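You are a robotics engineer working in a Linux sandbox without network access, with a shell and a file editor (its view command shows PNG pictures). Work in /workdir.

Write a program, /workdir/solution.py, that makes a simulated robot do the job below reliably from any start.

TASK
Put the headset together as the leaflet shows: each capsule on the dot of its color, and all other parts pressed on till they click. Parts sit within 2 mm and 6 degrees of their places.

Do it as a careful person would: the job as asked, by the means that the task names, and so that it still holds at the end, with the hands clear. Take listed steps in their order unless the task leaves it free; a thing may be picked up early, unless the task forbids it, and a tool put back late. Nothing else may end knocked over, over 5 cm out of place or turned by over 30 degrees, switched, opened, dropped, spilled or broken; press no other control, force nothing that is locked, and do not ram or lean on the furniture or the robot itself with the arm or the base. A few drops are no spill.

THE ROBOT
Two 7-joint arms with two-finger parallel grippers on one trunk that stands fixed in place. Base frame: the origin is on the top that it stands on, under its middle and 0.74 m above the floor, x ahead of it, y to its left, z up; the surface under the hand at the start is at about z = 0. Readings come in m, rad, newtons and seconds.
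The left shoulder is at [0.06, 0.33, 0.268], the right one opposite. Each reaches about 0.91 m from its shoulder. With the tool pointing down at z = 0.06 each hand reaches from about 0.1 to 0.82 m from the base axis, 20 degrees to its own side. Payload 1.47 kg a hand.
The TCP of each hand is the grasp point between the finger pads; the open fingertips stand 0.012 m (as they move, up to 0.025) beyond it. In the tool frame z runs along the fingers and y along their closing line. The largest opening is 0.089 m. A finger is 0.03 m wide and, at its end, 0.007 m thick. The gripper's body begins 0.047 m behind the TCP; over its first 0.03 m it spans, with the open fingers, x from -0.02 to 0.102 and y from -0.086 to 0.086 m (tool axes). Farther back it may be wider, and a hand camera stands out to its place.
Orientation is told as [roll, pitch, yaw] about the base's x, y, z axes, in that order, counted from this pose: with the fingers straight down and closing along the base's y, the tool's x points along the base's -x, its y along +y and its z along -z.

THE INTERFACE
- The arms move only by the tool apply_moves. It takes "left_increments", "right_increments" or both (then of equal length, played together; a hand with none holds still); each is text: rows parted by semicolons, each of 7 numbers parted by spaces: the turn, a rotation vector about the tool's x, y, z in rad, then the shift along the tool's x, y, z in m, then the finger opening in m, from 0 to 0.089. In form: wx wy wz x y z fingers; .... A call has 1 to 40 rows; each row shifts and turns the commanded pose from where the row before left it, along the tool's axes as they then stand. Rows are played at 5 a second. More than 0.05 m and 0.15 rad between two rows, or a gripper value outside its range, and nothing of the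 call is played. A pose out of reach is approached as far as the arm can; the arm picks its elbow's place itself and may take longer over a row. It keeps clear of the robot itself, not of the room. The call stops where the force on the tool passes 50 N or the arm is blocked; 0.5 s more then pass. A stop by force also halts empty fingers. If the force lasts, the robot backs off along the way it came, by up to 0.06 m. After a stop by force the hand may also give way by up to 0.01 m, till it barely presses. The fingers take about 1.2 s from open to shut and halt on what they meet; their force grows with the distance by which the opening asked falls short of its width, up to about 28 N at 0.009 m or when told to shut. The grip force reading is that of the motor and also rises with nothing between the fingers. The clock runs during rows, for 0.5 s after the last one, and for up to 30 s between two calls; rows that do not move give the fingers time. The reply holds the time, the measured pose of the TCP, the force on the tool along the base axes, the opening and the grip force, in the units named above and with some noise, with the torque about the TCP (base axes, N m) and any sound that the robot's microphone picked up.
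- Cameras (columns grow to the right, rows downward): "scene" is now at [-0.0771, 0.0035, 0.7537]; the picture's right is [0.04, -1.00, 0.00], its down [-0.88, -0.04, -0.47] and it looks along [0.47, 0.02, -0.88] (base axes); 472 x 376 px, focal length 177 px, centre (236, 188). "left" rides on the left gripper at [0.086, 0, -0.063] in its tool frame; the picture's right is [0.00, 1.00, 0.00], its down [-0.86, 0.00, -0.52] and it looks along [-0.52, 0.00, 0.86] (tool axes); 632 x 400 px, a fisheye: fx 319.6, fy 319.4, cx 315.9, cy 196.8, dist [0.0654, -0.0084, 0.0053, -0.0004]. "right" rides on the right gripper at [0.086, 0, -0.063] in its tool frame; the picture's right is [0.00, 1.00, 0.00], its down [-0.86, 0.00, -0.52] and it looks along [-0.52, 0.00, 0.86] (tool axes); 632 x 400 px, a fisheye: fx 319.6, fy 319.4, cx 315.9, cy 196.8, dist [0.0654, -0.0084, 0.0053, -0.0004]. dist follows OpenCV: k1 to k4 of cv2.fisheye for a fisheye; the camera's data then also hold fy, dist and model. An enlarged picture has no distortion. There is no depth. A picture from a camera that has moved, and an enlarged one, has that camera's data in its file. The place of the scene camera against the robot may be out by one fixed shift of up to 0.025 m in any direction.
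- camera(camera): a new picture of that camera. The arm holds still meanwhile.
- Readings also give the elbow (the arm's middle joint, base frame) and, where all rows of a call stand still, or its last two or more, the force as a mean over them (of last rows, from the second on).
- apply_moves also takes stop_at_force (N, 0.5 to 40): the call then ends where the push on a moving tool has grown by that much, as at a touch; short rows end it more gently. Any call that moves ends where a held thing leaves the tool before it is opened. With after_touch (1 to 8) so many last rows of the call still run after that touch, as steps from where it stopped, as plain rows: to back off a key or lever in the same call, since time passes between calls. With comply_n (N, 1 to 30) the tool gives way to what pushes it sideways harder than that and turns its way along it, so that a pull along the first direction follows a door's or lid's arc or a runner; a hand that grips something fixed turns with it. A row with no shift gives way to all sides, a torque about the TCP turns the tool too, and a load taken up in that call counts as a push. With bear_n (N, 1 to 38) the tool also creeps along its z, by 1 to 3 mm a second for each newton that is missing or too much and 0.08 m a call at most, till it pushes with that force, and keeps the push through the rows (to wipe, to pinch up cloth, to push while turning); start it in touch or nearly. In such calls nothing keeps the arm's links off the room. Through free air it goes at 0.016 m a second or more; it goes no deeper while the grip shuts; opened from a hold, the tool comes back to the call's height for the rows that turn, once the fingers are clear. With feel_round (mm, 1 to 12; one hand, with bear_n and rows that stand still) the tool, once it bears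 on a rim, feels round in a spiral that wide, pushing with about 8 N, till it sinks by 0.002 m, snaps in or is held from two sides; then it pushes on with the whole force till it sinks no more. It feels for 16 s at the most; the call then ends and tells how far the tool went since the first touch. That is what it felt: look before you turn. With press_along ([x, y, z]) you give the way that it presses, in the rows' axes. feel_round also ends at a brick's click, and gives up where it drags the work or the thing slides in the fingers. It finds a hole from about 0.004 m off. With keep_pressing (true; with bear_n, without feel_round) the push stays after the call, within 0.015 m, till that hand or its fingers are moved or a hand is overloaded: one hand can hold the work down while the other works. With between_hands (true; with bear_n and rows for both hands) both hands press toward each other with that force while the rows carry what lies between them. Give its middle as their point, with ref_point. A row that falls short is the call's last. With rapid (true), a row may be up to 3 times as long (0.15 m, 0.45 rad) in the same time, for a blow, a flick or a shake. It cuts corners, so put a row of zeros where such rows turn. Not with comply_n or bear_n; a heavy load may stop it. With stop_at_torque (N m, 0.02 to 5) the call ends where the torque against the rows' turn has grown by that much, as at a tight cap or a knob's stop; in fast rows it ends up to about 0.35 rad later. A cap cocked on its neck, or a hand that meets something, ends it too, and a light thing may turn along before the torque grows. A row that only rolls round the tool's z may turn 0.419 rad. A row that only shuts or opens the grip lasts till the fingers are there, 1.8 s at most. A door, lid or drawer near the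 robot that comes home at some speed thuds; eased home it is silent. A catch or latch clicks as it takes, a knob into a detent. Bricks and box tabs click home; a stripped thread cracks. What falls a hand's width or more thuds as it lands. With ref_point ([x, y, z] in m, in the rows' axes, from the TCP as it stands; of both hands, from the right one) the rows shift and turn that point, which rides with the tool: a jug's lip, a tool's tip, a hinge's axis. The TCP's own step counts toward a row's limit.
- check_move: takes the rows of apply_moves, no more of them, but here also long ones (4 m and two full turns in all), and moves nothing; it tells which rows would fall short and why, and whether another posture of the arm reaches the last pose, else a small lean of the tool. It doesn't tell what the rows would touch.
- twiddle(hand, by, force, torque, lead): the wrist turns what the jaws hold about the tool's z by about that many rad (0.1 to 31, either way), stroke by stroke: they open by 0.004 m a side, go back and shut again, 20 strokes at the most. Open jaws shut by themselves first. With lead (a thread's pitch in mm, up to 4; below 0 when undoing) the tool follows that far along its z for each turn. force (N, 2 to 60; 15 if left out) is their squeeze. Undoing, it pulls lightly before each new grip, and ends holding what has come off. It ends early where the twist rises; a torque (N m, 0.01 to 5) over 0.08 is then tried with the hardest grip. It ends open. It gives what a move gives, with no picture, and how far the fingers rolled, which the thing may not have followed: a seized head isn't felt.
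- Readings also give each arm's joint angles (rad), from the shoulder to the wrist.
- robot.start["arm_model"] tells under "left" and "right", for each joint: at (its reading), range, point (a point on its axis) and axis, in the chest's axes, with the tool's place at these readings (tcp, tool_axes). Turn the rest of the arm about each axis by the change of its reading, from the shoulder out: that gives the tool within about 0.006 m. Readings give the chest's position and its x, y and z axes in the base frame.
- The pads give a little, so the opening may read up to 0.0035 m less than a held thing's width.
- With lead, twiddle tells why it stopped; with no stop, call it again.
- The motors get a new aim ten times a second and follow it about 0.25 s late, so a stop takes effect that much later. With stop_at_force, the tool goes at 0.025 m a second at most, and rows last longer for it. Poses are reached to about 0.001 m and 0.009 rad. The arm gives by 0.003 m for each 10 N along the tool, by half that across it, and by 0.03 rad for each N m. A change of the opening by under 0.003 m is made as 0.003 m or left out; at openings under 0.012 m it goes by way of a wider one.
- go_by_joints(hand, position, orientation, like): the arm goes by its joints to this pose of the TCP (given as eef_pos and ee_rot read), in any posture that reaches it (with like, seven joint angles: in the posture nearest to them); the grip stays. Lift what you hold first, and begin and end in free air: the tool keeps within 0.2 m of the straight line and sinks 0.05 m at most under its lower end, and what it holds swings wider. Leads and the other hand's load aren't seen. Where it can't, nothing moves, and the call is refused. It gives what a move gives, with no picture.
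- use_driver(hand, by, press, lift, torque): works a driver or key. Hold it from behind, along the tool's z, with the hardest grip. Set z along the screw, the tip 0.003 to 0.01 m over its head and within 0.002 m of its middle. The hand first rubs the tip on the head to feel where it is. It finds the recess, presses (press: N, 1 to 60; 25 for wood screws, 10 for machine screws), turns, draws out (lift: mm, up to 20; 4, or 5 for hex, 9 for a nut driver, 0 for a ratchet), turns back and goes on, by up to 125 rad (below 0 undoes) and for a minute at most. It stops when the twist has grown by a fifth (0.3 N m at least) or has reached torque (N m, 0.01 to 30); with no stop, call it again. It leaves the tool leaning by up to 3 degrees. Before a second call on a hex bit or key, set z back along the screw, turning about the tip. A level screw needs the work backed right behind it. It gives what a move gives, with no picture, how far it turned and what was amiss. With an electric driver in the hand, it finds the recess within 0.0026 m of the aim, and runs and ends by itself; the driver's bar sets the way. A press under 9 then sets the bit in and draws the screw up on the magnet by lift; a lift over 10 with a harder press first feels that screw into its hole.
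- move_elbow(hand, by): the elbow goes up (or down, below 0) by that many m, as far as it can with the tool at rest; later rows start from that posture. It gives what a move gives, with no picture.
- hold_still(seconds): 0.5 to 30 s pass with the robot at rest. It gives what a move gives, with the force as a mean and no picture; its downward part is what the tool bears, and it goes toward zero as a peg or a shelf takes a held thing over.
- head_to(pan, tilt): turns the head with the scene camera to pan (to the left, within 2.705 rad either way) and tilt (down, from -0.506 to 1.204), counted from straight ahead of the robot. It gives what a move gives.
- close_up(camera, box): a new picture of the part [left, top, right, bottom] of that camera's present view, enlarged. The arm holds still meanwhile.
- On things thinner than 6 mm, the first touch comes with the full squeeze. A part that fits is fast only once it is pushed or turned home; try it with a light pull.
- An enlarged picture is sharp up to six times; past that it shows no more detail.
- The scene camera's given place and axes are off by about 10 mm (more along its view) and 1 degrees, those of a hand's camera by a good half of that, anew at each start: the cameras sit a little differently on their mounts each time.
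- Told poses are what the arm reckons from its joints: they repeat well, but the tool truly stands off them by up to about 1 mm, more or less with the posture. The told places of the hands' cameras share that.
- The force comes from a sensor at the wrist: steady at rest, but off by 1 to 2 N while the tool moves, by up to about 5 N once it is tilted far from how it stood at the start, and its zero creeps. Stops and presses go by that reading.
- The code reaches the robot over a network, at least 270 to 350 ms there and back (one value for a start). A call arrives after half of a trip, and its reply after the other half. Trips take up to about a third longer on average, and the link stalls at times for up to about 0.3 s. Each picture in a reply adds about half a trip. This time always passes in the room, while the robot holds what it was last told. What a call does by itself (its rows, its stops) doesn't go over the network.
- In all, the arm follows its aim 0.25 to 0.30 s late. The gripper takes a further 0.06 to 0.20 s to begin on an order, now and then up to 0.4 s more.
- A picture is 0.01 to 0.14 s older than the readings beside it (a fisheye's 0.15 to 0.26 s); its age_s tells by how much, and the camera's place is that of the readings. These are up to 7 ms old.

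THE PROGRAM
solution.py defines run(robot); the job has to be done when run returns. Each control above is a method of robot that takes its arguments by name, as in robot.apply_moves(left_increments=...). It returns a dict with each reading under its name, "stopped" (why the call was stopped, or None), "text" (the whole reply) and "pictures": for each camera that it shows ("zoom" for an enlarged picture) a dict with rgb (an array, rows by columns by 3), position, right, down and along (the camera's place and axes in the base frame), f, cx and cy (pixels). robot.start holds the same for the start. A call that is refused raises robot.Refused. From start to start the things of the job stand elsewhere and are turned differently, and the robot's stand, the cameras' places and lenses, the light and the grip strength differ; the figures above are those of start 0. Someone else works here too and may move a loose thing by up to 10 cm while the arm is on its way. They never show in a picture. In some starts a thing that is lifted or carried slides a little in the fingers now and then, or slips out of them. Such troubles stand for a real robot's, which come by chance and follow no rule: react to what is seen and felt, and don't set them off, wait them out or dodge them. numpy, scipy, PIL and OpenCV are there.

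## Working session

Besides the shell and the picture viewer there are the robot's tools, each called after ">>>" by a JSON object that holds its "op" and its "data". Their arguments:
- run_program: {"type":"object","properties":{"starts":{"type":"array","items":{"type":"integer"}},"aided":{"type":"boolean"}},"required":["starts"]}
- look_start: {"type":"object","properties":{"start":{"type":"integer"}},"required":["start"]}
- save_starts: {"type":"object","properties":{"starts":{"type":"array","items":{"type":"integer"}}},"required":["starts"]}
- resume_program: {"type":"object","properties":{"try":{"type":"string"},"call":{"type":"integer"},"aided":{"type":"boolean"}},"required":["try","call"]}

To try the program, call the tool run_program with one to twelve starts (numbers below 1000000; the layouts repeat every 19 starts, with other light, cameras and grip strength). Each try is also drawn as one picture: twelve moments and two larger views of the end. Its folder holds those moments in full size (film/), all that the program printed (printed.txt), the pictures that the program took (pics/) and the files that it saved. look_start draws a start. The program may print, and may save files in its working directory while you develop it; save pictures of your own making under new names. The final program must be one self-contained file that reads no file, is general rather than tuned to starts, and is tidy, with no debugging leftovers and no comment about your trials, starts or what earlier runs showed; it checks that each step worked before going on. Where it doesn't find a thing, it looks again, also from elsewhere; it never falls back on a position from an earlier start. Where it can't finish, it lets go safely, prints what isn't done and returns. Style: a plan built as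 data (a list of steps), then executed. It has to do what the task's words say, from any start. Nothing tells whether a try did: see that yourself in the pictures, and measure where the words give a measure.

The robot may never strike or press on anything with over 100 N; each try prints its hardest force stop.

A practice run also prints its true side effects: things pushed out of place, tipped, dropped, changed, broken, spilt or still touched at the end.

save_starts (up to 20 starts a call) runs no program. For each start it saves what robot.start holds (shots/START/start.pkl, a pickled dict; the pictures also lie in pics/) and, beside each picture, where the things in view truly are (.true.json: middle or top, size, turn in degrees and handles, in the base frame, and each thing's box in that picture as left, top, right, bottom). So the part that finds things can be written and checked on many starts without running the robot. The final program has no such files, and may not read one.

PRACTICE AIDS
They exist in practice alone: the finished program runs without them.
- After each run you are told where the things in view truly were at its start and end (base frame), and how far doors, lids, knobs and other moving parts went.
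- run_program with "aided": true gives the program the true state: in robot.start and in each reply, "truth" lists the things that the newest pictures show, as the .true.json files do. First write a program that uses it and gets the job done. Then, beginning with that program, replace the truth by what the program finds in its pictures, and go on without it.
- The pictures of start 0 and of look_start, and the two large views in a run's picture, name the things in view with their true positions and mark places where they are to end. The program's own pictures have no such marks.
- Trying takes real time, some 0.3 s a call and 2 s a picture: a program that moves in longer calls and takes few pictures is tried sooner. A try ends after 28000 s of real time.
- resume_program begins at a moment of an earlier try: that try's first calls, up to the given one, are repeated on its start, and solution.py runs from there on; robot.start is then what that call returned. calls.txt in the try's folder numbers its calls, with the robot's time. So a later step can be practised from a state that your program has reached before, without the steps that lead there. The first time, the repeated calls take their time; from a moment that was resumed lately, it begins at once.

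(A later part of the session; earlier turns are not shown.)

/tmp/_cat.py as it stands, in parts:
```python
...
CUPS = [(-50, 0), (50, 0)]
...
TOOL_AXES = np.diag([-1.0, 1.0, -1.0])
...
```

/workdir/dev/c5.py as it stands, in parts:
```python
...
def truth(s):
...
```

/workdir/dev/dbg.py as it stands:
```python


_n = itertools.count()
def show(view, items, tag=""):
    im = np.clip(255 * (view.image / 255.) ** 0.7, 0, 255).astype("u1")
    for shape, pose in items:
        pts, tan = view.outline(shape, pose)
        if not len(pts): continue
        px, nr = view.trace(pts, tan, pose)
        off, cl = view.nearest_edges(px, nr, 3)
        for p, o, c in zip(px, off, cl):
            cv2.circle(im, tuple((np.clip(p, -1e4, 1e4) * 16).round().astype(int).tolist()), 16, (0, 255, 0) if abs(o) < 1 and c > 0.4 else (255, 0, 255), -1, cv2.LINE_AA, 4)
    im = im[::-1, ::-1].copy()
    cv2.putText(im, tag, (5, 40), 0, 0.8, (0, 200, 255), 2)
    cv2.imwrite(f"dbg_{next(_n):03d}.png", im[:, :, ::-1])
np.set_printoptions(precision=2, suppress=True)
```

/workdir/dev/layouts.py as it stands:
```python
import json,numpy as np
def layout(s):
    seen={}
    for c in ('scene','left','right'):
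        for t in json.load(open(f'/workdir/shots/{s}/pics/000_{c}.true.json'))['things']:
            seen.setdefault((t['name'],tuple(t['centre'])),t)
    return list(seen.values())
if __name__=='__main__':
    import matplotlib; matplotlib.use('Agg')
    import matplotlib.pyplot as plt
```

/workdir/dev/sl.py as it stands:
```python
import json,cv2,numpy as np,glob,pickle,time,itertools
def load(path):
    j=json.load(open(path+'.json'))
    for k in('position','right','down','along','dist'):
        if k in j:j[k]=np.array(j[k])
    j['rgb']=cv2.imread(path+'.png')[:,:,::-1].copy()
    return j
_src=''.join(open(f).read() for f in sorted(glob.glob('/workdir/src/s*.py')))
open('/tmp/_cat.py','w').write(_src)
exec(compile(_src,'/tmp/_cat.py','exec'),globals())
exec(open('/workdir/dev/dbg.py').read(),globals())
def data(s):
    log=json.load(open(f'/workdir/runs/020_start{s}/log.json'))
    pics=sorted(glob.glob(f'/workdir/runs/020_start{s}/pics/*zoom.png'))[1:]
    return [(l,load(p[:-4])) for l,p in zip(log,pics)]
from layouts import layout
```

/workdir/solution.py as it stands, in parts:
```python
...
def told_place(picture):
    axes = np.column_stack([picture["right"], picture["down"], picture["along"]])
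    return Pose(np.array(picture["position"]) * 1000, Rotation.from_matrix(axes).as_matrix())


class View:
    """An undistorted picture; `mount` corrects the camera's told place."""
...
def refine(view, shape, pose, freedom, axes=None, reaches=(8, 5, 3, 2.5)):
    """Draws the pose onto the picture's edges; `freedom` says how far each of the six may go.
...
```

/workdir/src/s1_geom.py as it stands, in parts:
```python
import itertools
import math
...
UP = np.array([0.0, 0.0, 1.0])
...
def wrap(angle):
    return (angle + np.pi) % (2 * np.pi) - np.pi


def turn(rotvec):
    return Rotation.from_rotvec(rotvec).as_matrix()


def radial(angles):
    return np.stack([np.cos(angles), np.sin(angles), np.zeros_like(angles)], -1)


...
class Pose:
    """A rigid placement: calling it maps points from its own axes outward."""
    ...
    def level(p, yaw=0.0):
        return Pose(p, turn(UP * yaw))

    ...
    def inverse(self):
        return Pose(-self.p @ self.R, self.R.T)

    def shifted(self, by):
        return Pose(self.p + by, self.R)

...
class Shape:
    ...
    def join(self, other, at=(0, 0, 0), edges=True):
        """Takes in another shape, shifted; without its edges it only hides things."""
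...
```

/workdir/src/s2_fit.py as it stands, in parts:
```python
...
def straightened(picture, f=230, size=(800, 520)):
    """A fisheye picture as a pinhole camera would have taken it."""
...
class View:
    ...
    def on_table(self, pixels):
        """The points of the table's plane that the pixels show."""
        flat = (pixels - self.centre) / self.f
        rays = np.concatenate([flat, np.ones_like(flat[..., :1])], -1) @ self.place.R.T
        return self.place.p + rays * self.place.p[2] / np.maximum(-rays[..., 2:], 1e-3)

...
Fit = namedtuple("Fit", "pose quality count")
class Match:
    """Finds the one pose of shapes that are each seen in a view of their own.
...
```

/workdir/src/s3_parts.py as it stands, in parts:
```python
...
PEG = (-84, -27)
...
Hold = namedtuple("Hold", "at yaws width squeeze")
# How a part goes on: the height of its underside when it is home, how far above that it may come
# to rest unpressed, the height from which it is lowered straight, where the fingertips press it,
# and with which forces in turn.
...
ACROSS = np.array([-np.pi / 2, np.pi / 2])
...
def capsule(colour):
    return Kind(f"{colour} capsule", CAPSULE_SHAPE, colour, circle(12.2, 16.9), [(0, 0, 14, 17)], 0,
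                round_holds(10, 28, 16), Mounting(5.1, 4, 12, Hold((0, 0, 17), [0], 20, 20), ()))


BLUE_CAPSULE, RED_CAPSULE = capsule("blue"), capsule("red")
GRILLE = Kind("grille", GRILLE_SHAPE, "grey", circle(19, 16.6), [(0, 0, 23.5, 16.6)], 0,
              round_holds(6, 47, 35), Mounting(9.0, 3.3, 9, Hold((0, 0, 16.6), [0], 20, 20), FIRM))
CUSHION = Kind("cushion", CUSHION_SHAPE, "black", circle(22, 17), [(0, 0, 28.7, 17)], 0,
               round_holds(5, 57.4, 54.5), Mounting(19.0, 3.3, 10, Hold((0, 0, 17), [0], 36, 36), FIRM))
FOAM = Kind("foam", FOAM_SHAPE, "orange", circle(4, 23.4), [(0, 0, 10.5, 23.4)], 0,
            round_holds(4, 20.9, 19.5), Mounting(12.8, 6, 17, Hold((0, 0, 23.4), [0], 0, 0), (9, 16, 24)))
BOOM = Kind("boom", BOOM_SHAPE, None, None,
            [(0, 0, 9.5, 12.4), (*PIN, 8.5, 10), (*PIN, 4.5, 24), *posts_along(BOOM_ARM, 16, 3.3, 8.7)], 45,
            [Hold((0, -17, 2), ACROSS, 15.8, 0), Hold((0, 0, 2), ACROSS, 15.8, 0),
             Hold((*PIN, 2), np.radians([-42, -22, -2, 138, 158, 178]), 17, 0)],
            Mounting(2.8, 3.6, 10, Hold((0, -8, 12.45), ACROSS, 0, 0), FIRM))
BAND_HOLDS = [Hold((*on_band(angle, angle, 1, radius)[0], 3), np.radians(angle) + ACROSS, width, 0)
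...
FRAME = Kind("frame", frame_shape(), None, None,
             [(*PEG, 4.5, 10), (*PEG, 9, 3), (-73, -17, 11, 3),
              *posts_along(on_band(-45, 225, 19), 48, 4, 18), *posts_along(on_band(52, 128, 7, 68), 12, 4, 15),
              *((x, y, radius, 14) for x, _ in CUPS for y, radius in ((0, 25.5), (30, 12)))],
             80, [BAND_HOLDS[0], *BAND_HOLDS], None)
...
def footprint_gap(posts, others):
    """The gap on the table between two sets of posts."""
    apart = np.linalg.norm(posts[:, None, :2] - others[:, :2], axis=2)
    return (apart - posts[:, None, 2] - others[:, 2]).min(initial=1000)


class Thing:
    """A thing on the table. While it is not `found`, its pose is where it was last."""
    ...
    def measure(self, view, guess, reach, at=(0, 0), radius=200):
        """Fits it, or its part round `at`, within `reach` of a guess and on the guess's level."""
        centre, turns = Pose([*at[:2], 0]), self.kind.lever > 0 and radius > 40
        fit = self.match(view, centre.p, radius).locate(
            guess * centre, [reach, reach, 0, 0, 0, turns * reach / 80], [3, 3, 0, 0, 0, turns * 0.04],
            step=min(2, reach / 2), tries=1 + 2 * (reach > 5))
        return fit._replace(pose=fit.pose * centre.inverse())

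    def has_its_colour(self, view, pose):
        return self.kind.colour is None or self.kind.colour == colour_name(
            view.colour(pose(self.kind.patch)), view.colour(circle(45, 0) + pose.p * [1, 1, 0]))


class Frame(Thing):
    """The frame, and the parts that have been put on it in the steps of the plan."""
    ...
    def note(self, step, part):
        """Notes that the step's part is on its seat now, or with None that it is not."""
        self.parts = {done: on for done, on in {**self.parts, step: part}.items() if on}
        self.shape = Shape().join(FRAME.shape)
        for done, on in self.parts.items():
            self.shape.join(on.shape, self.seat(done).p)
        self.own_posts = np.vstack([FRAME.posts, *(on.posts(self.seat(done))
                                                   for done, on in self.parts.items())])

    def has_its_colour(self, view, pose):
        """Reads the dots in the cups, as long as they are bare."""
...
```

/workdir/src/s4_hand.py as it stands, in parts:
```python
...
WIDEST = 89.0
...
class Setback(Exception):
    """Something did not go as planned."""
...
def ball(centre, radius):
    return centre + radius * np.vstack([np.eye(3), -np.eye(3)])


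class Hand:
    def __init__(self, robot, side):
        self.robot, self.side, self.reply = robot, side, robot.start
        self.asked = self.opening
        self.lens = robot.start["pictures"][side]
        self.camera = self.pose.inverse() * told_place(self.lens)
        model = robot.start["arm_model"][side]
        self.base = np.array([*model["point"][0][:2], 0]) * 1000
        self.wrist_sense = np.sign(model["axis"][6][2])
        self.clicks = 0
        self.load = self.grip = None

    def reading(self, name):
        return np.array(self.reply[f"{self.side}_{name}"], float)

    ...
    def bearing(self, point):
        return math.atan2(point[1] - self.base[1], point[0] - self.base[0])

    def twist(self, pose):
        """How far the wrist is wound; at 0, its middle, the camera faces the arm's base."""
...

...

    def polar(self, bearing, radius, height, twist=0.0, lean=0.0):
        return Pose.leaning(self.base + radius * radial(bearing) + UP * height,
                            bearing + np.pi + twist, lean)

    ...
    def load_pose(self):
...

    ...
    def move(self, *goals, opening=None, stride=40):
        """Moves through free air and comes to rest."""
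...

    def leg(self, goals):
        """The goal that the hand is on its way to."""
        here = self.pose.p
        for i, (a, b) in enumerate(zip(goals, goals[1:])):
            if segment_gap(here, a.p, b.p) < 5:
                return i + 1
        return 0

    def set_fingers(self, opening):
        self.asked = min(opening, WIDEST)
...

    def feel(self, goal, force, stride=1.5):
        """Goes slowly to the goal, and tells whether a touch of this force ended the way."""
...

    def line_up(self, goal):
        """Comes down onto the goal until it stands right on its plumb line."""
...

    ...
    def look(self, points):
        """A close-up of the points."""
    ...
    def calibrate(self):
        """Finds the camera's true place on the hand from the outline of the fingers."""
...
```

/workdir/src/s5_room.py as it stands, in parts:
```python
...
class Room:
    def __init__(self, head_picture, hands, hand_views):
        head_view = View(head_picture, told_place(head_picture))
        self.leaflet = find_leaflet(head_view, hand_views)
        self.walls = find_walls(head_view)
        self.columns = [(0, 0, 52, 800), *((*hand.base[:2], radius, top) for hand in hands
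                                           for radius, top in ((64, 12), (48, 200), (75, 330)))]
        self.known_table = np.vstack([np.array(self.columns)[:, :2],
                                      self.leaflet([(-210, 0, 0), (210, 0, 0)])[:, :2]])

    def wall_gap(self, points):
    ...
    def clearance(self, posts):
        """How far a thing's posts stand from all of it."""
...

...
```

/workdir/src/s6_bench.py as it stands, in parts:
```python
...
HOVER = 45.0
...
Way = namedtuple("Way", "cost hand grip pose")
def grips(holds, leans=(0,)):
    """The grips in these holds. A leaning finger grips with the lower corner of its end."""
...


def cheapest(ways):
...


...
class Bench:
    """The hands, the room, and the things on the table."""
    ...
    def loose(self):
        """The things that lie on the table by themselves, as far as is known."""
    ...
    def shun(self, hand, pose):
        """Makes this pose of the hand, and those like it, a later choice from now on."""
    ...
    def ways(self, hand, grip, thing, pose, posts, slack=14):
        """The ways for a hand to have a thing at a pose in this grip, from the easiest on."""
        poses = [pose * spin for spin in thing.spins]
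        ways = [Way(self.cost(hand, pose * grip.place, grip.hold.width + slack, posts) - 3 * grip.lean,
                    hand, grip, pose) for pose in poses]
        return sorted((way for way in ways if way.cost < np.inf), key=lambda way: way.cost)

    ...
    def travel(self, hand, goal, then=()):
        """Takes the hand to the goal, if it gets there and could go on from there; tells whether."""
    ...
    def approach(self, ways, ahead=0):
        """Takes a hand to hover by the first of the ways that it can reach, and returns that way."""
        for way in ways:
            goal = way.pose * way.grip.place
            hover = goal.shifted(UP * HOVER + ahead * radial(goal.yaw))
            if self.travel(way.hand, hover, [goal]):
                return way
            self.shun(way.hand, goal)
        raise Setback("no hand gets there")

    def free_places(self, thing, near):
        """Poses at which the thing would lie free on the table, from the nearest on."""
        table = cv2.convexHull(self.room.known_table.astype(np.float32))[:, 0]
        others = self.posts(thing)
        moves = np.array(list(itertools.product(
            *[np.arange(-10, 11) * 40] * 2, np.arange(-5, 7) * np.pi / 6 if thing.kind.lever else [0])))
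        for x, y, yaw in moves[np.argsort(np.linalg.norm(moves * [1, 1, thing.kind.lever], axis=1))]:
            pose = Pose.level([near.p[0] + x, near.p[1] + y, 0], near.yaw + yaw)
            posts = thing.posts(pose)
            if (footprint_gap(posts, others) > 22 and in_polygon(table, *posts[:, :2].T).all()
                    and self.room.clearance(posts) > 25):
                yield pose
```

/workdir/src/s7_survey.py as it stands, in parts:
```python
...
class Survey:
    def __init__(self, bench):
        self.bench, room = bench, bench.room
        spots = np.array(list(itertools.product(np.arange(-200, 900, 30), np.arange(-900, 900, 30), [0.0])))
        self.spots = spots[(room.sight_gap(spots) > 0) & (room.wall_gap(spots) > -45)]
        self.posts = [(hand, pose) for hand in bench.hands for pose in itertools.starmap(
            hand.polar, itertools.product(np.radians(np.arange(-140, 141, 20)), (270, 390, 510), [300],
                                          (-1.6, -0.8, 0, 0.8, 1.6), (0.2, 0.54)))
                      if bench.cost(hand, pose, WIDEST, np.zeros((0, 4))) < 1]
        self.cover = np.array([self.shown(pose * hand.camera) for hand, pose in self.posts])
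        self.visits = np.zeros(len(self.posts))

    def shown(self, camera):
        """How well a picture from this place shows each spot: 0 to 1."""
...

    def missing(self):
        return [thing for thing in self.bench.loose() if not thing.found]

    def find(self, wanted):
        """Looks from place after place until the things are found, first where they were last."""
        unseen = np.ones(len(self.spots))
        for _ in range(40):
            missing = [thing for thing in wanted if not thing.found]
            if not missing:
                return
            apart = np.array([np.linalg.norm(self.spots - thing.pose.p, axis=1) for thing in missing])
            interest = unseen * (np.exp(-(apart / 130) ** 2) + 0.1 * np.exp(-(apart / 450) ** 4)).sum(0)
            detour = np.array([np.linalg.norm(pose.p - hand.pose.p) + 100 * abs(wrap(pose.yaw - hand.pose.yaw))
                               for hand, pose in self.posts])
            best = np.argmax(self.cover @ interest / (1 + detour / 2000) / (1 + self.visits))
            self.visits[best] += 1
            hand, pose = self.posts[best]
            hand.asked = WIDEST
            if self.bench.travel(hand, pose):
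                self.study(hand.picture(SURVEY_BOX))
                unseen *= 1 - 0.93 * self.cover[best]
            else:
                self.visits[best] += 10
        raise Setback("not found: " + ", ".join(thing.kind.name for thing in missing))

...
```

```bash
cd /workdir; python3 - <<'E'
s=open('src/s3_parts.py').read()
s=s.replace("Hold((0, 0, 17), [0], 20, 20), ()","Hold((0, 0, 21), [0], 20, 20), ()")
s=s.replace("Hold((0, 0, 16.6), [0], 20, 20)","Hold((0, 0, 21), [0], 20, 20)").replace("Hold((0, 0, 17), [0], 36, 36)","Hold((0, 0, 21), [0], 36, 36)")
s=s.replace("Hold((0, 0, 23.4), [0], 0, 0)","Hold((0, 0, 28), [0], 0, 0)").replace("Hold((0, -8, 12.45), ACROSS, 0, 0)","Hold((0, -8, 17), ACROSS, 0, 0)")
s=s.replace("self.shape.join(on.shape, self.seat(done).p)","self.shape.join(on.shape, self.seat(done).p, edges=on.clicked)")
s=s.replace("where the fingertips press it,","from where the fingertips press it,")
open('src/s3_parts.py','w').write(s)
s=open('src/s6_bench.py').read()
s=s.replace('''        """Takes a hand to hover by the first of the ways that it can reach, and returns that way."""
        for way in ways:
''','''        """Takes a hand to hover by the best of the ways that it can reach, and returns that way."""
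        for way in sorted(ways, key=lambda way: way.cost + way.hand.detour(way.pose * way.grip.place) / 600)[:4]:
''')
s=s.replace('''        table = cv2.convexHull(self.room.known_table.astype(np.float32))[:, 0]
        others = self.posts(thing)
''','''        on_table = np.vstack([self.room.feet, *(each.posts()[:, :2] for each in self.things if each.found)])
        table = cv2.convexHull(on_table.astype(np.float32))[:, 0]
        others = self.posts(thing)
        if thing is not self.frame:
            others = np.vstack([others, Thing(BOOM, self.frame.pose * Pose([*PEG, 0])).posts()])
''')
s=s.replace('''        """The ways for a hand to have a thing at a pose in this grip, from the easiest on."""''','''        """The ways for a hand to have a thing at a pose in this grip."""''')
s=s.replace("return sorted((way for way in ways if way.cost < np.inf), key=lambda way: way.cost)","return [way for way in ways if way.cost < np.inf]")
open('src/s6_bench.py','w').write(s)
s=open('src/s5_room.py').read()
s=s.replace('''        self.known_table = np.vstack([np.array(self.columns)[:, :2],
                                      self.leaflet([(-210, 0, 0), (210, 0, 0)])[:, :2]])
''','''        self.feet = np.vstack([np.array(self.columns)[:, :2],
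                               self.leaflet([(-210, 0, 0), (210, 0, 0)])[:, :2]])
''')
open('src/s5_room.py','w').write(s)
s=open('src/s7_survey.py').read()
s=s.replace('''            detour = np.array([np.linalg.norm(pose.p - hand.pose.p) + 100 * abs(wrap(pose.yaw - hand.pose.yaw))
                               for hand, pose in self.posts])
''','''            detour = np.array([hand.detour(pose) for hand, pose in self.posts])
''')
s=s.replace('''    def missing(self):
        return [thing for thing in self.bench.loose() if not thing.found]

    def find(self, wanted):
        """Looks from place after place until the things are found, first where they were last."""''','''    def find_all(self):
        """Looks from place after place until nothing is missing, first where it was last."""''')
s=s.replace("missing = [thing for thing in wanted if not thing.found]","missing = [thing for thing in self.bench.loose() if not thing.found]")
s=s.replace("self.posts = ","self.stations = ").replace("in self.posts]","in self.stations]").replace("len(self.posts)","len(self.stations)").replace("self.posts[best]","self.stations[best]")
open('src/s7_survey.py','w').write(s)
s=open('src/s4_hand.py').read()
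s=s.replace('''    def polar(self''','''    def detour(self, pose):
        """How far the hand has to go, its turn included."""
        here = self.pose
        return np.linalg.norm(pose.p - here.p) + 150 * abs(self.twist(pose) - self.twist(here))

    def polar(self''')
s=s.replace('''        self.camera = self.pose.inverse() * told_place(self.lens)
''','''        self.first_pose = self.pose
        self.camera = self.pose.inverse() * told_place(self.lens)
''')
s=s.replace('''    def leg(self, goals):''','''    def rise(self, by, **options):
        self.move(self.pose.shifted(UP * by), stride=12, **options)

    def leg(self, goals):''')
open('src/s4_hand.py','w').write(s)
E
cat > src/s8_work.py <<'E'
# ----------------------------------------------------------------------------
# The work
# ----------------------------------------------------------------------------

EASY, AWKWARD = 3.0, 8.0


class Job:
    def __init__(self, robot, plan):
        self.robot, self.plan, self.done = robot, plan, set()
        self.bench, self.survey, self.frame = Bench(robot), None, None

    def left_to_do(self):
        return [step for step in self.plan if step not in self.done]

    def get_bearings(self, _):
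        bench, views = self.bench, []
        for hand in bench.hands:
            hand.calibrate()
            views.append(View(straightened(hand.lens), hand.first_pose * hand.camera))
        bench.room = Room(self.robot.start["pictures"]["scene"], bench.hands, views)
        middle = Pose(np.mean([hand.first_pose.p for hand in bench.hands], axis=0) * [0.8, 0.8, 0])
        self.frame = bench.frame = Frame(middle)
        bench.things = [self.frame, *(Thing(step.kind, middle) for step in self.plan if step.kind)]
        self.survey = Survey(bench)

    def lay_out_frame(self, _):
        """Moves the frame only if a seat on it could not be worked at where it lies."""
        if self.frame_cost(self.frame.pose) > AWKWARD:
            self.shift(self.frame, self.frame_cost)

    def mount(self, step):
        if step not in self.frame.parts:
            self.place(self.fetch(step), step)
        self.press(step)

    def withdraw(self, _):
        for hand in self.bench.hands:
            if hand.pose.p[2] < 200:
                hand.asked = WIDEST
                rest = hand.polar(hand.bearing(hand.pose.p), 360, 280)
                if not self.bench.travel(hand, rest):
                    hand.rise(80)

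    def take_stock(self):
        """Gets both hands empty and off the table, and finds whatever is missing."""
        for hand in self.bench.hands:
            if hand.pose.p[2] < 68:
                if not hand.load and hand.opening - hand.asked > 1:
                    hand.set_fingers(hand.opening + 8)
                hand.rise(90 - hand.pose.p[2])
            if hand.load:
                self.put_down(hand, hand.load_pose if self.frame.found else hand.load.pose)
        if self.survey:
            self.survey.find_all()

    def let_go(self):
        """Lowers whatever is held till it rests, and lifts the hands away."""
        for hand in self.bench.hands:
            if hand.load:
                hand.feel(hand.pose.shifted(-UP * (hand.load_pose.p[2] + 2)), 4, stride=3)
                self.release(hand)
            hand.rise(max(0, 150 - hand.pose.p[2]))

    # Choosing how

    def seat_costs(self, step, part, frame_pose, posts):
        """What it costs to seat the part, for each hand and grip."""
        seat = frame_pose * self.frame.seat(step)
        if self.bench.room.clearance(part.posts(seat)) < 4:
            return []
        return [Way(cheapest(self.bench.ways(hand, grip, part, seat, posts, slack=6)), hand, grip, seat)
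                for hand in self.bench.hands for grip in grips(part.kind.holds[:1])]

    def frame_cost(self, pose):
        """What the most awkward of the remaining parts would cost with the frame at this pose."""
        cost = 0
        for step in self.left_to_do():
            if step.kind and cost < np.inf:
                cost = max(cost, cheapest(self.seat_costs(step, Thing(step.kind, pose), pose, np.zeros((0, 4)))))
        return cost

    def fetch(self, step):
        """Gets a hand to hold a part for the step, in a grip in which it can seat it."""
        bench, frame = self.bench, self.frame
        seat = frame.pose * frame.seat(step)
        part = min((thing for thing in bench.loose() if thing.kind is step.kind),
                   key=lambda thing: np.linalg.norm(thing.pose.p - seat.p))
        if cheapest(self.seat_costs(step, part, frame.pose, frame.posts())) > AWKWARD + 2:
            self.shift(frame, self.frame_cost)
        for other in bench.loose():
            gap = footprint_gap(part.posts(frame.pose * frame.seat(step)), other.posts())
            if other not in (frame, part) and (gap < 6 or gap < 20 and cheapest(
                    self.seat_costs(step, part, frame.pose, bench.posts(part))) > AWKWARD + 2):
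                self.shift(other, lambda pose: 0)
        seatings = self.seat_costs(step, part, frame.pose, bench.posts(part))

        def picks(pose):
            return [way._replace(cost=way.cost + seating.cost - cheapest(seatings))
                    for seating in seatings if seating.cost < np.inf
                    for way in bench.ways(seating.hand, seating.grip, part, pose, bench.posts(part))]

        if cheapest(picks(part.pose)) > AWKWARD:
            self.shift(part, lambda pose: cheapest(picks(pose)))
        return self.pick(part, picks(part.pose))

    def shift(self, thing, cost_there):
        """Moves a thing to a free place nearby from where the work is easy."""
        bench, posts, plans = self.bench, self.bench.posts(thing), []
        picks = sorted((bench.ways(hand, grip, thing, thing.pose, posts) for hand in bench.hands
                        for grip in grips(thing.kind.holds[1:], (0, -0.26, -0.52))), key=cheapest)
        places = ((pose, cost_there(pose)) for pose in bench.free_places(thing, thing.pose))
        for pose, cost in itertools.islice(((pose, cost) for pose, cost in places if cost < EASY), 30):
            for ways in filter(None, picks[:5]):
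                put = cheapest(bench.ways(ways[0].hand, ways[0].grip, thing, pose, posts))
                plans.append((cheapest(ways) + put + cost + np.linalg.norm(pose.p - thing.pose.p) / 150, ways, pose))
        cost, ways, pose = min(plans, key=lambda plan: plan[0], default=(np.inf, None, None))
        if cost == np.inf:
            raise Setback(f"there is no way to shift the {thing.kind.name}")
        self.put_down(self.pick(thing, ways), pose)

    # Handling

    def pick(self, thing, ways):
        """Looks at the thing from close by, grips it, measures how it is held, and lifts it."""
        _, hand, grip, pose = self.bench.approach(ways)
        hold, name = grip.hold, thing.kind.name
        hand.set_fingers(hold.width + 14)
        view = hand.look(ball(pose(hold.at), 45))
        fit = thing.measure(view, pose, 12, hold.at, 110)
        if fit.quality < 0.42 or not (thing is self.frame or thing.has_its_colour(view, fit.pose)):
            thing.found = False
            thing.mistaken.append(pose.p)
            self.bench.shun(hand, pose * grip.place)
            raise Setback(f"the {name} is not where it was")
        thing.pose, goal = fit.pose, fit.pose * grip.place
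        if self.bench.cost(hand, goal, hold.width + 14, self.bench.posts(thing)) == np.inf:
            raise Setback(f"the {name} needs another grip")
        hand.move(goal.shifted(UP * 32))
        if hand.feel(goal, 5, stride=4):
            self.bench.shun(hand, goal)
            raise Setback(f"the fingers met something by the {name}")
        hand.set_fingers(hold.squeeze)
        hand.move(hand.pose)
        fit = thing.measure(hand.look(ball(thing.pose(hold.at), 35)), thing.pose, 4, hold.at, 110)
        if fit.quality < 0.35 or abs(hand.opening - hold.width) > 7:
            hand.set_fingers(hold.width + 14)
            self.bench.shun(hand, goal)
            raise Setback(f"the grip on the {name} is not right")
        hand.load, hand.grip = thing, grip._replace(place=fit.pose.inverse() * hand.pose, quality=fit.quality)
        hand.rise(HOVER)
        return hand

    def release(self, hand):
        hand.load = None
        hand.set_fingers(hand.grip.hold.width + 6)
        hand.rise(HOVER)

    def put_down(self, hand, near):
        bench, thing = self.bench, hand.load
        way = bench.approach([
            way._replace(cost=way.cost + np.linalg.norm(pose.p - near.p) / 20 + abs(wrap(pose.yaw - near.yaw)) * 4)
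            for pose in itertools.islice(bench.free_places(thing, near), 30)
            for way in bench.ways(hand, hand.grip, thing, pose, bench.posts(), slack=6)])
        goal = way.pose * hand.grip.place
        hand.feel(goal.shifted(-UP * 1.5), 4, stride=2.5)
        if hand.load_pose.p[2] > 12:
            bench.shun(hand, goal)
            raise Setback(f"something lies where the {thing.kind.name} was to go")
        thing.pose = way.pose
        self.release(hand)

    def check_load(self, hand, view):
        """Makes sure that the part still sits in the fingers as it was gripped."""
        part, expected = hand.load, hand.load_pose
        axes = turn(UP * hand.pose.yaw)
        fit = Match((view, part.shape), axes=axes).refine(
            expected, np.array([2, 2, 0, 0, 0.1, 0.03]) * [1, 1, 1, *[part.kind.lever > 0] * 3])
        if (np.linalg.norm(fit.pose.p - expected.p) > 1.0 or fit.pose.tilt > 0.15
                or fit.quality < 0.6 * hand.grip.quality):
            raise Setback(f"the {part.kind.name} has slid in the fingers")
        view.blockers.append((part.shape, fit.pose))

    def inspect(self, view, step):
        """Measures where the step's seat is, and checks the part that was last put on it."""
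        frame, at = self.frame, self.frame.seats[step.seat]
        fit = frame.measure(view, frame.pose, 10, at, 60)
        if fit.quality < 0.4:
            frame.found = False
            raise Setback("the frame is not where it was")
        frame.pose = fit.pose
        for done, part in [item for item in frame.parts.items() if item[0].seat == step.seat][-1:]:
            if not part.clicked:
                self.check_part(view, done, part)
        if step not in frame.parts:
            frame.pose = frame.measure(view, frame.pose, 1, at, step.kind.posts[0][2] + 6).pose

    def check_part(self, view, step, part):
        seat = self.frame.pose * self.frame.seat(step)
        view.blockers.append((FRAME.shape, self.frame.pose))
        fit = part.measure(view, seat.shifted(UP * bool(step.kind.mounting.forces)), 4)
        view.blockers.pop()
        if (fit.quality < 0.35 or math.hypot(*(fit.pose.p - seat.p)[:2]) > 2.5
                or not part.has_its_colour(view, fit.pose)):
            part.pose, part.found = Pose.level(seat.p * [1, 1, 0]), False
            self.frame.note(step, None)
            self.done.discard(step)
            raise Setback(f"the {part.kind.name} is not on the {step.seat}")

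    def place(self, hand, step):
        """Lowers the held part onto its seat, and lets go if it went down as far as it should."""
        bench, frame, part, mounting = self.bench, self.frame, hand.load, step.kind.mounting
        for nudge in (0, 0.9, -0.9):
            seat = frame.pose * frame.seat(step)
            way = bench.approach(bench.ways(hand, hand.grip, part, seat, bench.posts(), slack=6), ahead=30)
            view = hand.look(np.vstack([ball(seat.p, 42), ball(hand.load_pose.p, 22)]))
            self.check_load(hand, view)
            self.inspect(view, step)
            goal = frame.pose * frame.seat(step) * seat.inverse() * way.pose * hand.grip.place
            goal = goal.shifted(nudge * radial(goal.yaw))
            hand.line_up(goal.shifted(UP * mounting.lead))
            hand.feel(goal, 4)
            if hand.pose.p[2] - goal.p[2] < mounting.play:
                if part.kind is FOAM:
                    self.check_load(hand, hand.look(ball(hand.load_pose.p, 25)))
                frame.note(step, part)
                self.release(hand)
                return
            hand.rise(HOVER)
        bench.shun(hand, goal)
        raise Setback(f"the {part.kind.name} does not go onto the {step.seat}")

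    def press(self, step):
        """Checks the part on its seat and, if it is one that clicks, presses until it does."""
        bench, frame, part, mounting = self.bench, self.frame, self.frame.parts[step], step.kind.mounting
        seat = frame.pose * frame.seat(step)
        _, hand, grip, pose = bench.approach(
            [way for hand in bench.hands for grip in grips([mounting.press])
             for way in bench.ways(hand, grip, part, seat, bench.posts(), slack=0)], ahead=30)
        hand.set_fingers(mounting.press.squeeze)
        self.inspect(hand.look(ball(seat.p, 50)), step)
        if not mounting.forces:
            return
        goal, clicks = frame.pose * frame.seat(step) * seat.inverse() * pose * grip.place, hand.clicks
        hand.move(goal.shifted(UP * 20), goal, stride=10)
        for force in mounting.forces:
            hand.feel(goal.shifted(-UP * (10 + 0.5 * force)), force)
            if hand.clicks > clicks:
                part.clicked = True
                frame.note(step, part)
                break
        hand.rise(HOVER)
        if not part.clicked:
            bench.shun(hand, goal)
            raise Setback(f"the {part.kind.name} has not clicked")


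E
cat > src/s9_plan.py <<'E'
# ----------------------------------------------------------------------------
# The plan, in the leaflet's order
# ----------------------------------------------------------------------------

class Step:
    def __init__(self, action, kind=None, seat=None):
        self.action, self.kind, self.seat = action, kind, seat

    def __str__(self):
        return f"{self.kind.name} onto the {self.seat}" if self.kind else self.action.__name__.replace("_", " ")


PLAN = [
    Step(Job.get_bearings),
    Step(Job.lay_out_frame),
    Step(Job.mount, BLUE_CAPSULE, "blue dot"),
    Step(Job.mount, RED_CAPSULE, "red dot"),
    Step(Job.mount, GRILLE, "blue dot"),
    Step(Job.mount, GRILLE, "red dot"),
    Step(Job.mount, CUSHION, "blue dot"),
    Step(Job.mount, CUSHION, "red dot"),
    Step(Job.mount, BOOM, "peg"),
    Step(Job.mount, FOAM, "pin"),
    Step(Job.withdraw),
]
TRIES_PER_STEP = 8


def run(robot):
    job, tries = Job(robot, PLAN), dict.fromkeys(PLAN, 0)
    while job.left_to_do() and tries[job.left_to_do()[0]] < TRIES_PER_STEP:
        step = job.left_to_do()[0]
        tries[step] += 1
        try:
            job.take_stock()
            step.action(job, step)
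            job.done.add(step)
            print("done:", step)
        except (Setback, robot.Refused) as setback:
            print(f"setback at {step}: {setback}")
    if job.left_to_do():
        print("not done:", "; ".join(map(str, job.left_to_do())))
        with contextlib.suppress(Setback, robot.Refused):
            job.let_go()
E
sed -i 's/^import itertools/import contextlib\nimport itertools/' src/s1_geom.py
cat > dev/debug.py <<'E'


# ---- development only ----
import time as _time, json as _json
np.set_printoptions(precision=1, suppress=True)
_log = open("log.txt", "w"); _n = itertools.count(); _state = {"clock": 0, "calls": 0, "view": -1}
_print = print
def print(*a):
    _log.write(f"[{_state['clock']:.0f}s c{_state['calls']}] " + " ".join(map(str, a)) + "\n"); _log.flush()
    if a and not str(a[0]).startswith((" ", "done")): _print(f"[c{_state['calls']}]", *a)
def _P(p): return f"{p.p} y{p.yaw:.2f}" + (f" t{p.tilt:.2f}" if p.tilt > 0.01 else "")
def _wrap(cls, name, before=None, after=None):
    f = getattr(cls, name)
    def g(*a, **k):
        if before: before(*a, **k)
        r = f(*a, **k)
        if after: after(r, *a, **k)
        return r
    g.__name__ = name
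    setattr(cls, name, g)
_views = {}
def _pic(r, hand, box):
    _state["view"] += 1; r.number = _state["view"]
    _views[r.number] = dict(place=[r.place.p.tolist(), r.place.R.tolist()], hand=[hand.pose.p.tolist(), hand.pose.R.tolist()], opening=hand.opening, side=hand.side, fits=[])
    print(f"   picture {r.number} {hand.side} {_P(hand.pose)} open {hand.opening:.1f}")
_wrap(Hand, "picture", after=_pic)
def _note(view, name, fit, extra=""):
    if hasattr(view, "number"):
        _views[view.number]["fits"].append([name, fit.pose.p.tolist(), fit.pose.R.tolist(), fit.quality])
        _json.dump(_views, open("views.json", "w"))
def _meas(r, t, view, guess, reach, at=(0, 0), radius=200):
    if reach != 5 or r.quality > 0.4:
        _note(view, t.kind.name, r)
        print(f"    fit {t.kind.name} r{reach}/{radius} q{r.quality:.2f}/{r.count} {_P(r.pose)} moved {np.linalg.norm(r.pose([*at[:2], 0]) - guess([*at[:2], 0])):.1f}")
_wrap(Thing, "measure", after=_meas)
def _ref(r, m, pose, freedom, *a):
    if len(m.sights) == 1 and freedom[0] == 2:
        _note(m.sights[0][0], "load", r); print(f"    load q{r.quality:.2f}/{r.count} shift {(r.pose.p - pose.p) @ m.axes} tilt {r.pose.tilt:.2f}")
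_wrap(Match, "refine", after=_ref)
_wrap(Hand, "feel", after=lambda r, h, goal, force, **k: print(f"   feel {force} N -> {r} at {h.pose.p - goal.p} z{h.pose.p[2]:.1f} clicks {h.clicks} F{h.reading('ft_force')}"))
_wrap(Hand, "line_up", after=lambda r, h, goal: print(f"   lined up {h.pose.p - goal.p}"))
_wrap(Hand, "can_follow", after=lambda r, h, goals: r or print(f"   cannot follow {h.side}", *map(_P, goals), _state.get("check", "")[-300:]))
_wrap(Hand, "calibrate", after=lambda r, h: print(f"   camera {h.side} {h.camera.p}"))
_wrap(Bench, "approach", after=lambda r, *a, **k: print(f"  approach {r.hand.side} cost {r.cost:.1f} {_P(r.pose * r.grip.place)} twist {r.hand.twist(r.pose * r.grip.place):.1f}"))
_wrap(Bench, "paths", after=lambda r, b, h, goal: r or print(f"   no path {h.side} {_P(h.pose)} -> {_P(goal)}"))
_wrap(Job, "shift", before=lambda j, t, c: print(f"shift {t.kind.name} from {_P(t.pose)}"))
_wrap(Job, "pick", before=lambda j, t, w: print(f" pick {t.kind.name} {_P(t.pose)}"))
_wrap(Job, "place", before=lambda j, h, s: print(f" place {s}"))
_wrap(Job, "press", before=lambda j, s: print(f" press {s}"))
_wrap(Job, "put_down", before=lambda j, h, n: print(f" put down {h.load.kind.name} near {_P(n)}"))
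_wrap(Survey, "study", after=lambda r, s, v: print("  missing:", [t.kind.name for t in s.bench.loose() if not t.found]))
class _Robot:
    def __init__(s, r): s.r, s.start, s.Refused = r, r.start, r.Refused
    def __getattr__(s, name):
        def call(**k):
            _state["calls"] += 1
            reply = getattr(s.r, name)(**k)
            _state["clock"] = reply.get("clock", _state["clock"])
            if name == "check_move": _state["check"] = reply["text"]
            if name == "apply_moves" and (reply.get("heard") or reply["stopped"] and "stop_at_force" not in k or "left" in str(reply["stopped"])):
                print("    !", reply["stopped"], "| heard", reply.get("heard"))
            return reply
        return call
_run = run
def run(robot):
    t = _time.time(); _run(_Robot(robot)); print(f"end: {_state['clock']:.0f} s, {_state['view'] + 1} pictures, real {_time.time() - t:.0f} s, cpu {_time.process_time():.0f}")
E
cat > build.sh <<'E'
#!/bin/bash
cd /workdir
if [ "$1" = final ]; then cat src/s*.py > solution.py; else cat src/s*.py dev/debug.py $@ > solution.py; fi
python3 -m pyflakes solution.py 2>/dev/null; python3 -c "import ast;ast.parse(open('solution.py').read())"; wc -l solution.py
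E
chmod +x build.sh; ./build.sh
```

```text
1576 solution.py
```

```bash
cd /workdir/dev; cat > fake.py <<'E'
"""Planning-only dry run: exact kinematics, vision replaced by truth."""
import sys, os
from c5 import *
import sl
G=sl.__dict__
rooms=pickle.load(open('/workdir/dev/rooms.pkl','rb'))
class Fake:
    class Refused(Exception): pass
    def __init__(s,n):
        s.start=pickle.load(open(f'/workdir/shots/{n}/start.pkl','rb')); s.state=dict(s.start); s.rows=0; s.calls=0
    def check_move(s,**k):
        t=list(k.values())[0].split(';'); assert len(t)<=40,len(t)
        return {'text':'every row is in reach'}
    def apply_moves(s,**k):
        key=[x for x in k if 'incr' in x][0]; side=key.split('_')[0]; st=s.state=dict(s.state); s.calls+=1
        P=Pose(np.array(st[side+'_eef_pos']),Rotation.from_euler('xyz',st[side+'_ee_rot']).as_matrix())
        for row in k[key].split(';'):
            v=np.array(row.split(),float); s.rows+=1
            assert np.linalg.norm(v[:3])<.15 and np.linalg.norm(v[3:6])<.05
            P=P*Pose(TOOL_AXES@v[3:6],turn(TOOL_AXES@v[:3]))
        st[side+'_eef_pos']=P.p; st[side+'_ee_rot']=Rotation.from_matrix(P.R).as_euler('xyz'); st[side+'_width']=v[6]
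        h=[h for h in JOB.bench.hands if h.side==side][0]
        if v[6]*1000<WID[0] and 'grip' in WID: st[side+'_width']=WID[0]/1000
        j=list(st[side+'_joint angles']); j[6]=h.twist(Pose(P.p*1000,P.R))*h.wrist_sense; st[side+'_joint angles']=j
        st['stopped']=None; st['heard']='snap' if k.get('stop_at_force',0)>8 else None
        return st
WID=[0]
def go(n,verbose=False):
    global JOB
    T=truth(n); log=[]
    Hand.calibrate=lambda h:None
    G['find_leaflet']=lambda *a:Pose(*rooms[n][:2])
    class V:
        def __init__(s,h): s.place=h.pose*h.camera; s.blockers=[]
    Hand.picture=lambda h,box:V(h)
    Thing.measure=lambda t,v,g,*a,**k:Fit(g,0.8,100)
    Thing.has_its_colour=Frame.has_its_colour=lambda *a:True
    Job.check_load=lambda *a:None
    left=[(k,p) for k,p in T if 'leaf' not in k]; tiles_=[0]
    def study(s,v):
        tiles_[0]+=1
        s.bench.frame.seats.update({'blue dot':CUPS[0],'red dot':CUPS[1]})
        c=s.shown(v.place)
        for t in s.bench.loose():
            for k,p in list(left):
                if not t.found and all(w in k for w in t.kind.name.split()) and c[np.linalg.norm(s.spots-p.p,axis=1).argmin()]>0.3:
                    t.pose,t.found=p,True; left.remove((k,p))
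    Survey.study=study
    def wrapf(cls,name,b=None,a=None):
        f=ORIG.setdefault((cls,name),getattr(cls,name))
        def g(*x,**k):
            if b:b(*x,**k)
            r=f(*x,**k)
            if a:a(r,*x,**k)
            return r
        g.__name__=name; setattr(cls,name,g)
    def init(r,j,*a):
        global JOB; JOB=j
    wrapf(Job,'__init__',a=init)
    wrapf(Job,'shift',b=lambda j,t,c:log.append(f'SHIFT {t.kind.name}'),a=lambda r,j,t,c:log.append(f'->{t.pose.p[:2].round()}'))
    def ap(r,*a,**k):
        WID[:]=[r.grip.hold.width,'grip']; log.append(f'{r.hand.side[0]}{r.cost:.1f}'+('*' if r.grip.lean else ''))
    wrapf(Bench,'approach',a=ap)
    wrapf(Job,'fetch',b=lambda j,s:log.append('|'))
    G['print']=lambda *a:None if a[0]=='done:' else log.append('\n   '+' '.join(map(str,a))+'\n')
    r=Fake(n); t=time.time(); run(r)
    print(n,f'tiles {tiles_[0]} calls {r.calls} rows {r.rows} cpu {time.time()-t:.0f}:',*log,flush=True)
ORIG={}
if __name__=='__main__':
    for n in map(int,sys.argv[1:]): go(n)
E
python3 fake.py 0 1
```

```text
0 tiles 6 calls 144 rows 1102 cpu 8: | l0.1 l0.0 l0.0 | l0.6 l0.0 l0.0 | l0.0 l0.0 l0.0 | r0.5 r0.1 r0.1 | l0.0 l0.3 l0.0 | l2.5 l0.4 l0.1 | l0.0 l1.6 l1.4 | l0.6 l0.3 l0.1
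1 tiles 6 calls 158 rows 1296 cpu 22: SHIFT frame l0.1 l0.0 ->[327. 224.] | r0.5 r0.5 r0.5 | l0.0 l0.2 l0.1 | l0.6 l0.2 l0.2 | l0.1 l0.1 l0.1 | r0.5 r0.8 r0.5 | l0.0 l0.3 l0.0 | l1.2 l2.7 r1.4 | r7.0 r0.3 r0.1
```

```bash
cd /workdir/dev; (python3 fake.py 2 3 4 5 6 7 8 9 10 > /tmp/f1.txt 2>&1 &) ; python3 fake.py 11 12 13 14 15 16 17 18 20 31 > /tmp/f2.txt 2>&1; sleep 5; cat /tmp/f1.txt /tmp/f2.txt
```

```text
2 tiles 4 calls 142 rows 1031 cpu 12: | r1.3 r0.2 r0.2 | 
   setback at red capsule onto the red dot: no hand gets there
 | 
   setback at red capsule onto the red dot: no hand gets there
 | r4.6 r0.1 r0.1 | 
   setback at grille onto the blue dot: no hand gets there
 | r1.8 r0.2 r0.2 | r0.2 r0.1 r0.1 | r0.3 r0.4 r0.1 | r0.1 r0.3 r0.0 | l1.3 l2.2 l1.8 | r0.2 r0.3 r0.1
3 tiles 4 calls 145 rows 1099 cpu 11: | r0.0 r0.0 r0.0 | r1.2 r0.0 r0.0 | l0.0 l0.0 l0.0 | l0.1 l0.0 l0.0 | l0.6 l0.4 l0.1 | r0.0 r0.3 r0.0 | l0.5 l1.7 l1.5 | r0.4 r0.5 l0.1
4 tiles 4 calls 163 rows 1239 cpu 14: | l0.2 l0.1 l0.1 | l0.1 l0.1 l0.1 | r2.3 r0.2 r0.1 | r0.7 r0.1 r0.1 | l0.0 l0.3 l0.0 | l5.0 l0.4 l0.1 | 
   setback at boom onto the peg: no hand gets there
 | SHIFT boom l0.8* l0.8* ->[274. 370.] l1.0 l1.6 l1.3 | l3.8 
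   setback at foam onto the pin: no hand gets there
 l4.1 | l2.0 l1.7 r0.0
5 tiles 3 calls 137 rows 920 cpu 8: | l0.1 l0.0 l0.0 | l0.0 l0.0 l0.0 | l0.0 l0.0 l0.0 | r0.3 r0.0 r0.0 | r0.3 r0.3 r0.0 | r0.0 r0.3 r0.0 | r0.2 r1.7 r1.5 | r1.3 r0.2 r0.0
6 tiles 6 calls 143 rows 1107 cpu 10: | l0.1 l0.0 l0.0 | l0.0 l0.0 l0.0 | l0.0 l0.0 l0.0 | l0.0 l0.0 l0.0 | l0.0 l0.3 l0.0 | r0.0 r0.3 r0.0 | r3.8 r3.2 r3.1 | r0.1 r0.4 r0.2
7 tiles 3 calls 138 rows 950 cpu 9: | l0.0 l0.0 l0.0 | l0.0 l0.0 l0.0 | l0.0 l0.0 l0.0 | r0.1 r0.1 r0.1 | r0.1 r0.3 r0.0 | r0.0 r0.3 r0.0 | l1.3 l1.6 l1.4 | r0.2 r0.4 r0.2
8 tiles 4 calls 151 rows 1130 cpu 16: | l1.2 l0.2 l0.1 | l0.2 l0.2 l0.1 | l0.9 l0.1 l0.1 | l0.2 l0.2 l0.1 | 
   setback at cushion onto the blue dot: no hand gets there
 | SHIFT cushion l3.3* l1.7* ->[188. 173.] l1.2 l0.4 l0.1 | r0.0 r0.3 r0.0 | l1.0 l1.9 l1.7 | r0.0 r2.3 r2.1
9 tiles 9 calls 168 rows 1262 cpu 25: | r0.0 r0.1 r0.1 | l0.6 l0.1 l0.1 | l0.0 l0.0 l0.0 | l1.0 l0.1 l0.1 | 
   setback at cushion onto the blue dot: no hand gets there
 | 
   setback at cushion onto the blue dot: no hand gets there
 | SHIFT cushion r3.3* r1.1* ->[213. 161.] r0.1 r0.4 r0.1 | 
   setback at cushion onto the red dot: no hand gets there
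 | SHIFT cushion r1.9* r1.6* ->[ 292. -279.] r0.1 r0.3 r0.0 | r0.5 r1.8 r1.5 | r0.9 r0.4 r0.2
11 tiles 4 calls 150 rows 1046 cpu 9: | r0.0 r0.0 r0.0 | r0.1 r0.4 r0.3 | r0.1 r0.1 r0.1 | r0.2 r0.4 r0.3 | r0.1 r0.4 r0.1 | l0.8 l0.6 l0.2 | SHIFT boom l1.1* l0.9* ->[266. 307.] l0.4 l1.5 l1.3 | l0.5 l0.3 l0.1
12 tiles 3 calls 137 rows 946 cpu 7: | l0.1 l0.1 l0.1 | l1.0 l0.0 l0.0 | l1.4 l0.0 l0.0 | l0.3 l0.0 l0.0 | l0.0 l0.3 l0.0 | l0.3 l0.3 l0.0 | l1.1 l2.6 l1.4 | l0.4 l0.3 l0.1
13 tiles 4 calls 142 rows 1062 cpu 9: | r0.0 r0.1 r0.1 | r0.1 r0.1 r0.0 | r0.1 r0.1 r0.1 | r0.0 r0.0 r0.0 | r0.0 r0.3 r0.0 | l0.0 l0.3 l0.0 | r2.5 r2.3 r2.1 | r0.4 r0.3 r0.1
14 tiles 9 calls 150 rows 1203 cpu 12: | l0.0 l0.2 l0.2 | l0.1 l0.1 l0.0 | l1.6 l0.2 l0.1 | r0.0 r0.1 r0.1 | l0.0 l0.3 l0.0 | l0.2 l0.3 l0.0 | l0.0 l2.2 l1.6 | l0.6 l0.2 l0.0
15 tiles 3 calls 152 rows 1061 cpu 9: | r0.1 r0.1 r0.1 | r0.2 r0.1 r0.1 | l0.0 l0.0 l0.0 | r0.0 r0.1 r0.1 | r0.1 r0.3 r0.0 | l0.0 l0.3 l0.0 | SHIFT boom l0.8* l0.8* ->[306. 333.] l0.3 l1.5 l1.3 | l0.1 l0.3 l0.1
16 tiles 3 calls 143 rows 1066 cpu 10: | l1.3 l0.0 l0.0 | l0.0 l0.0 l0.0 | l0.9 l0.1 l0.1 | r0.0 r0.0 r0.0 | l0.0 l0.3 l0.0 | l0.1 l0.3 l0.0 | l0.1 l1.6 l1.4 | r0.0 r0.2 r0.0
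17 tiles 3 calls 150 rows 1076 cpu 11: | l0.4 l0.1 l0.1 | l0.2 l0.1 l0.1 | l0.1 l0.1 l0.1 | l0.1 l0.1 l0.1 | l0.1 l0.3 l0.0 | l0.3 l0.3 l0.0 | SHIFT boom r1.1 r0.2 ->[136. 180.] r0.9 r1.9 r1.4 | 
   setback at foam onto the pin: no hand gets there
 | r2.5 r0.6 r0.4
18 tiles 3 calls 143 rows 1220 cpu 10: | l0.6 l1.1 l1.1 | l0.0 l4.0 l3.4 | r0.0 r0.5 r0.5 | l0.0 l5.0 l3.4 | r0.0 r0.7 r0.4 | l0.4 l3.7 l3.4 | r3.0 r2.2 r2.0 | r0.1 r0.2 r0.0
20 tiles 7 calls 163 rows 1417 cpu 23: SHIFT frame l0.1 l0.0 ->[327. 224.] | r0.5 r0.5 r0.5 | l0.0 l0.2 l0.1 | r0.3 r0.4 r0.4 | l0.0 l0.1 l0.1 | r0.7 r0.8 r0.5 | l0.0 l0.3 l0.0 | l1.2 l2.7 r1.4 | r7.0 r0.3 r0.1
31 tiles 3 calls 137 rows 951 cpu 8: | l0.1 l0.1 l0.1 | l1.0 l0.0 l0.0 | l1.4 l0.0 l0.0 | l0.1 l0.0 l0.0 | l0.0 l0.3 l0.0 | l0.3 l0.3 l0.0 | l1.1 l2.6 l1.4 | l0.4 l0.3 l0.1
```

>>> {"op": "run_program", "data": {"starts": [0]}}

```text
start 0: the program ran to its end; ended at 830 s after 435 calls; force stops 0; side effects: none; picture: runs/021_start0/film.png
truly, at the start (base frame, m): headset frame middle [0.395, 0.019, 0.009], turned -89.0 degrees; blue speaker capsule middle [0.187, -0.134, 0.009], turned 113.0 degrees; red speaker capsule middle [0.255, 0.237, 0.009], turned 66.0 degrees; speaker grille middle [0.327, -0.118, 0.008], turned 78.0 degrees; ear cushion middle [0.335, 0.202, 0.008], turned -130.0 degrees; speaker grille middle [0.48, -0.251, 0.008], turned -62.0 degrees; ear cushion middle [0.16, -0.242, 0.008], turned -151.0 degrees; microphone boom middle [0.5, 0.349, 0.012], turned -83.0 degrees; foam windscreen middle [0.373, -0.193, 0.012], turned 4.0 degrees; headset leaflet middle [0.622, 0.022, 0.133], turned -90.0 degrees
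truly, at the end (base frame, m): headset frame middle [0.405, 0.023, 0.009], turned -89.0 degrees; blue speaker capsule middle [0.34, 0.063, 0.014], turned 54.0 degrees; red speaker capsule middle [0.342, -0.036, 0.014], turned 37.0 degrees; speaker grille middle [0.34, 0.063, 0.018], turned 79.0 degrees; ear cushion middle [0.34, 0.063, 0.027], turned -145.0 degrees; speaker grille middle [0.342, -0.037, 0.018], turned -16.0 degrees; ear cushion middle [0.342, -0.037, 0.027], turned -165.0 degrees; microphone boom middle [0.275, 0.07, 0.015], turned -89.0 degrees; foam windscreen middle [0.223, -0.022, 0.012], turned 43.0 degrees; headset leaflet middle [0.622, 0.022, 0.133], turned -90.0 degrees
[c174] setback at cushion onto the red dot: no hand gets there
[c182] setback at cushion onto the red dot: no hand gets there
[c182] shift cushion from [ 160.2 -242.1   -0. ] y-0.00
[c192] setback at cushion onto the red dot: the grip on the cushion is not right
[c193] shift cushion from [ 160.1 -242.5    0. ] y-2.36
[c197] setback at cushion onto the red dot: the cushion is not where it was
[c202] shift cushion from [ 160.9 -241.9   -0. ] y-0.00
[c244] setback at cushion onto the red dot: the frame is not where it was
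[c313] setback at foam onto the pin: the foam has slid in the fingers
[c336] setback at foam onto the pin: the foam has slid in the fingers
[c355] setback at foam onto the pin: the foam has slid in the fingers
[c373] setback at foam onto the pin: the foam has slid in the fingers
[c391] setback at foam onto the pin: the foam has slid in the fingers
[c409] setback at foam onto the pin: the foam has slid in the fingers
[c427] setback at foam onto the pin: the foam has slid in the fingers
[c430] setback at foam onto the pin: something lies where the foam was to go
[c430] not done: foam onto the pin; withdraw
[c435] end: 830 s, 67 pictures, real 1167 s, cpu 98
```

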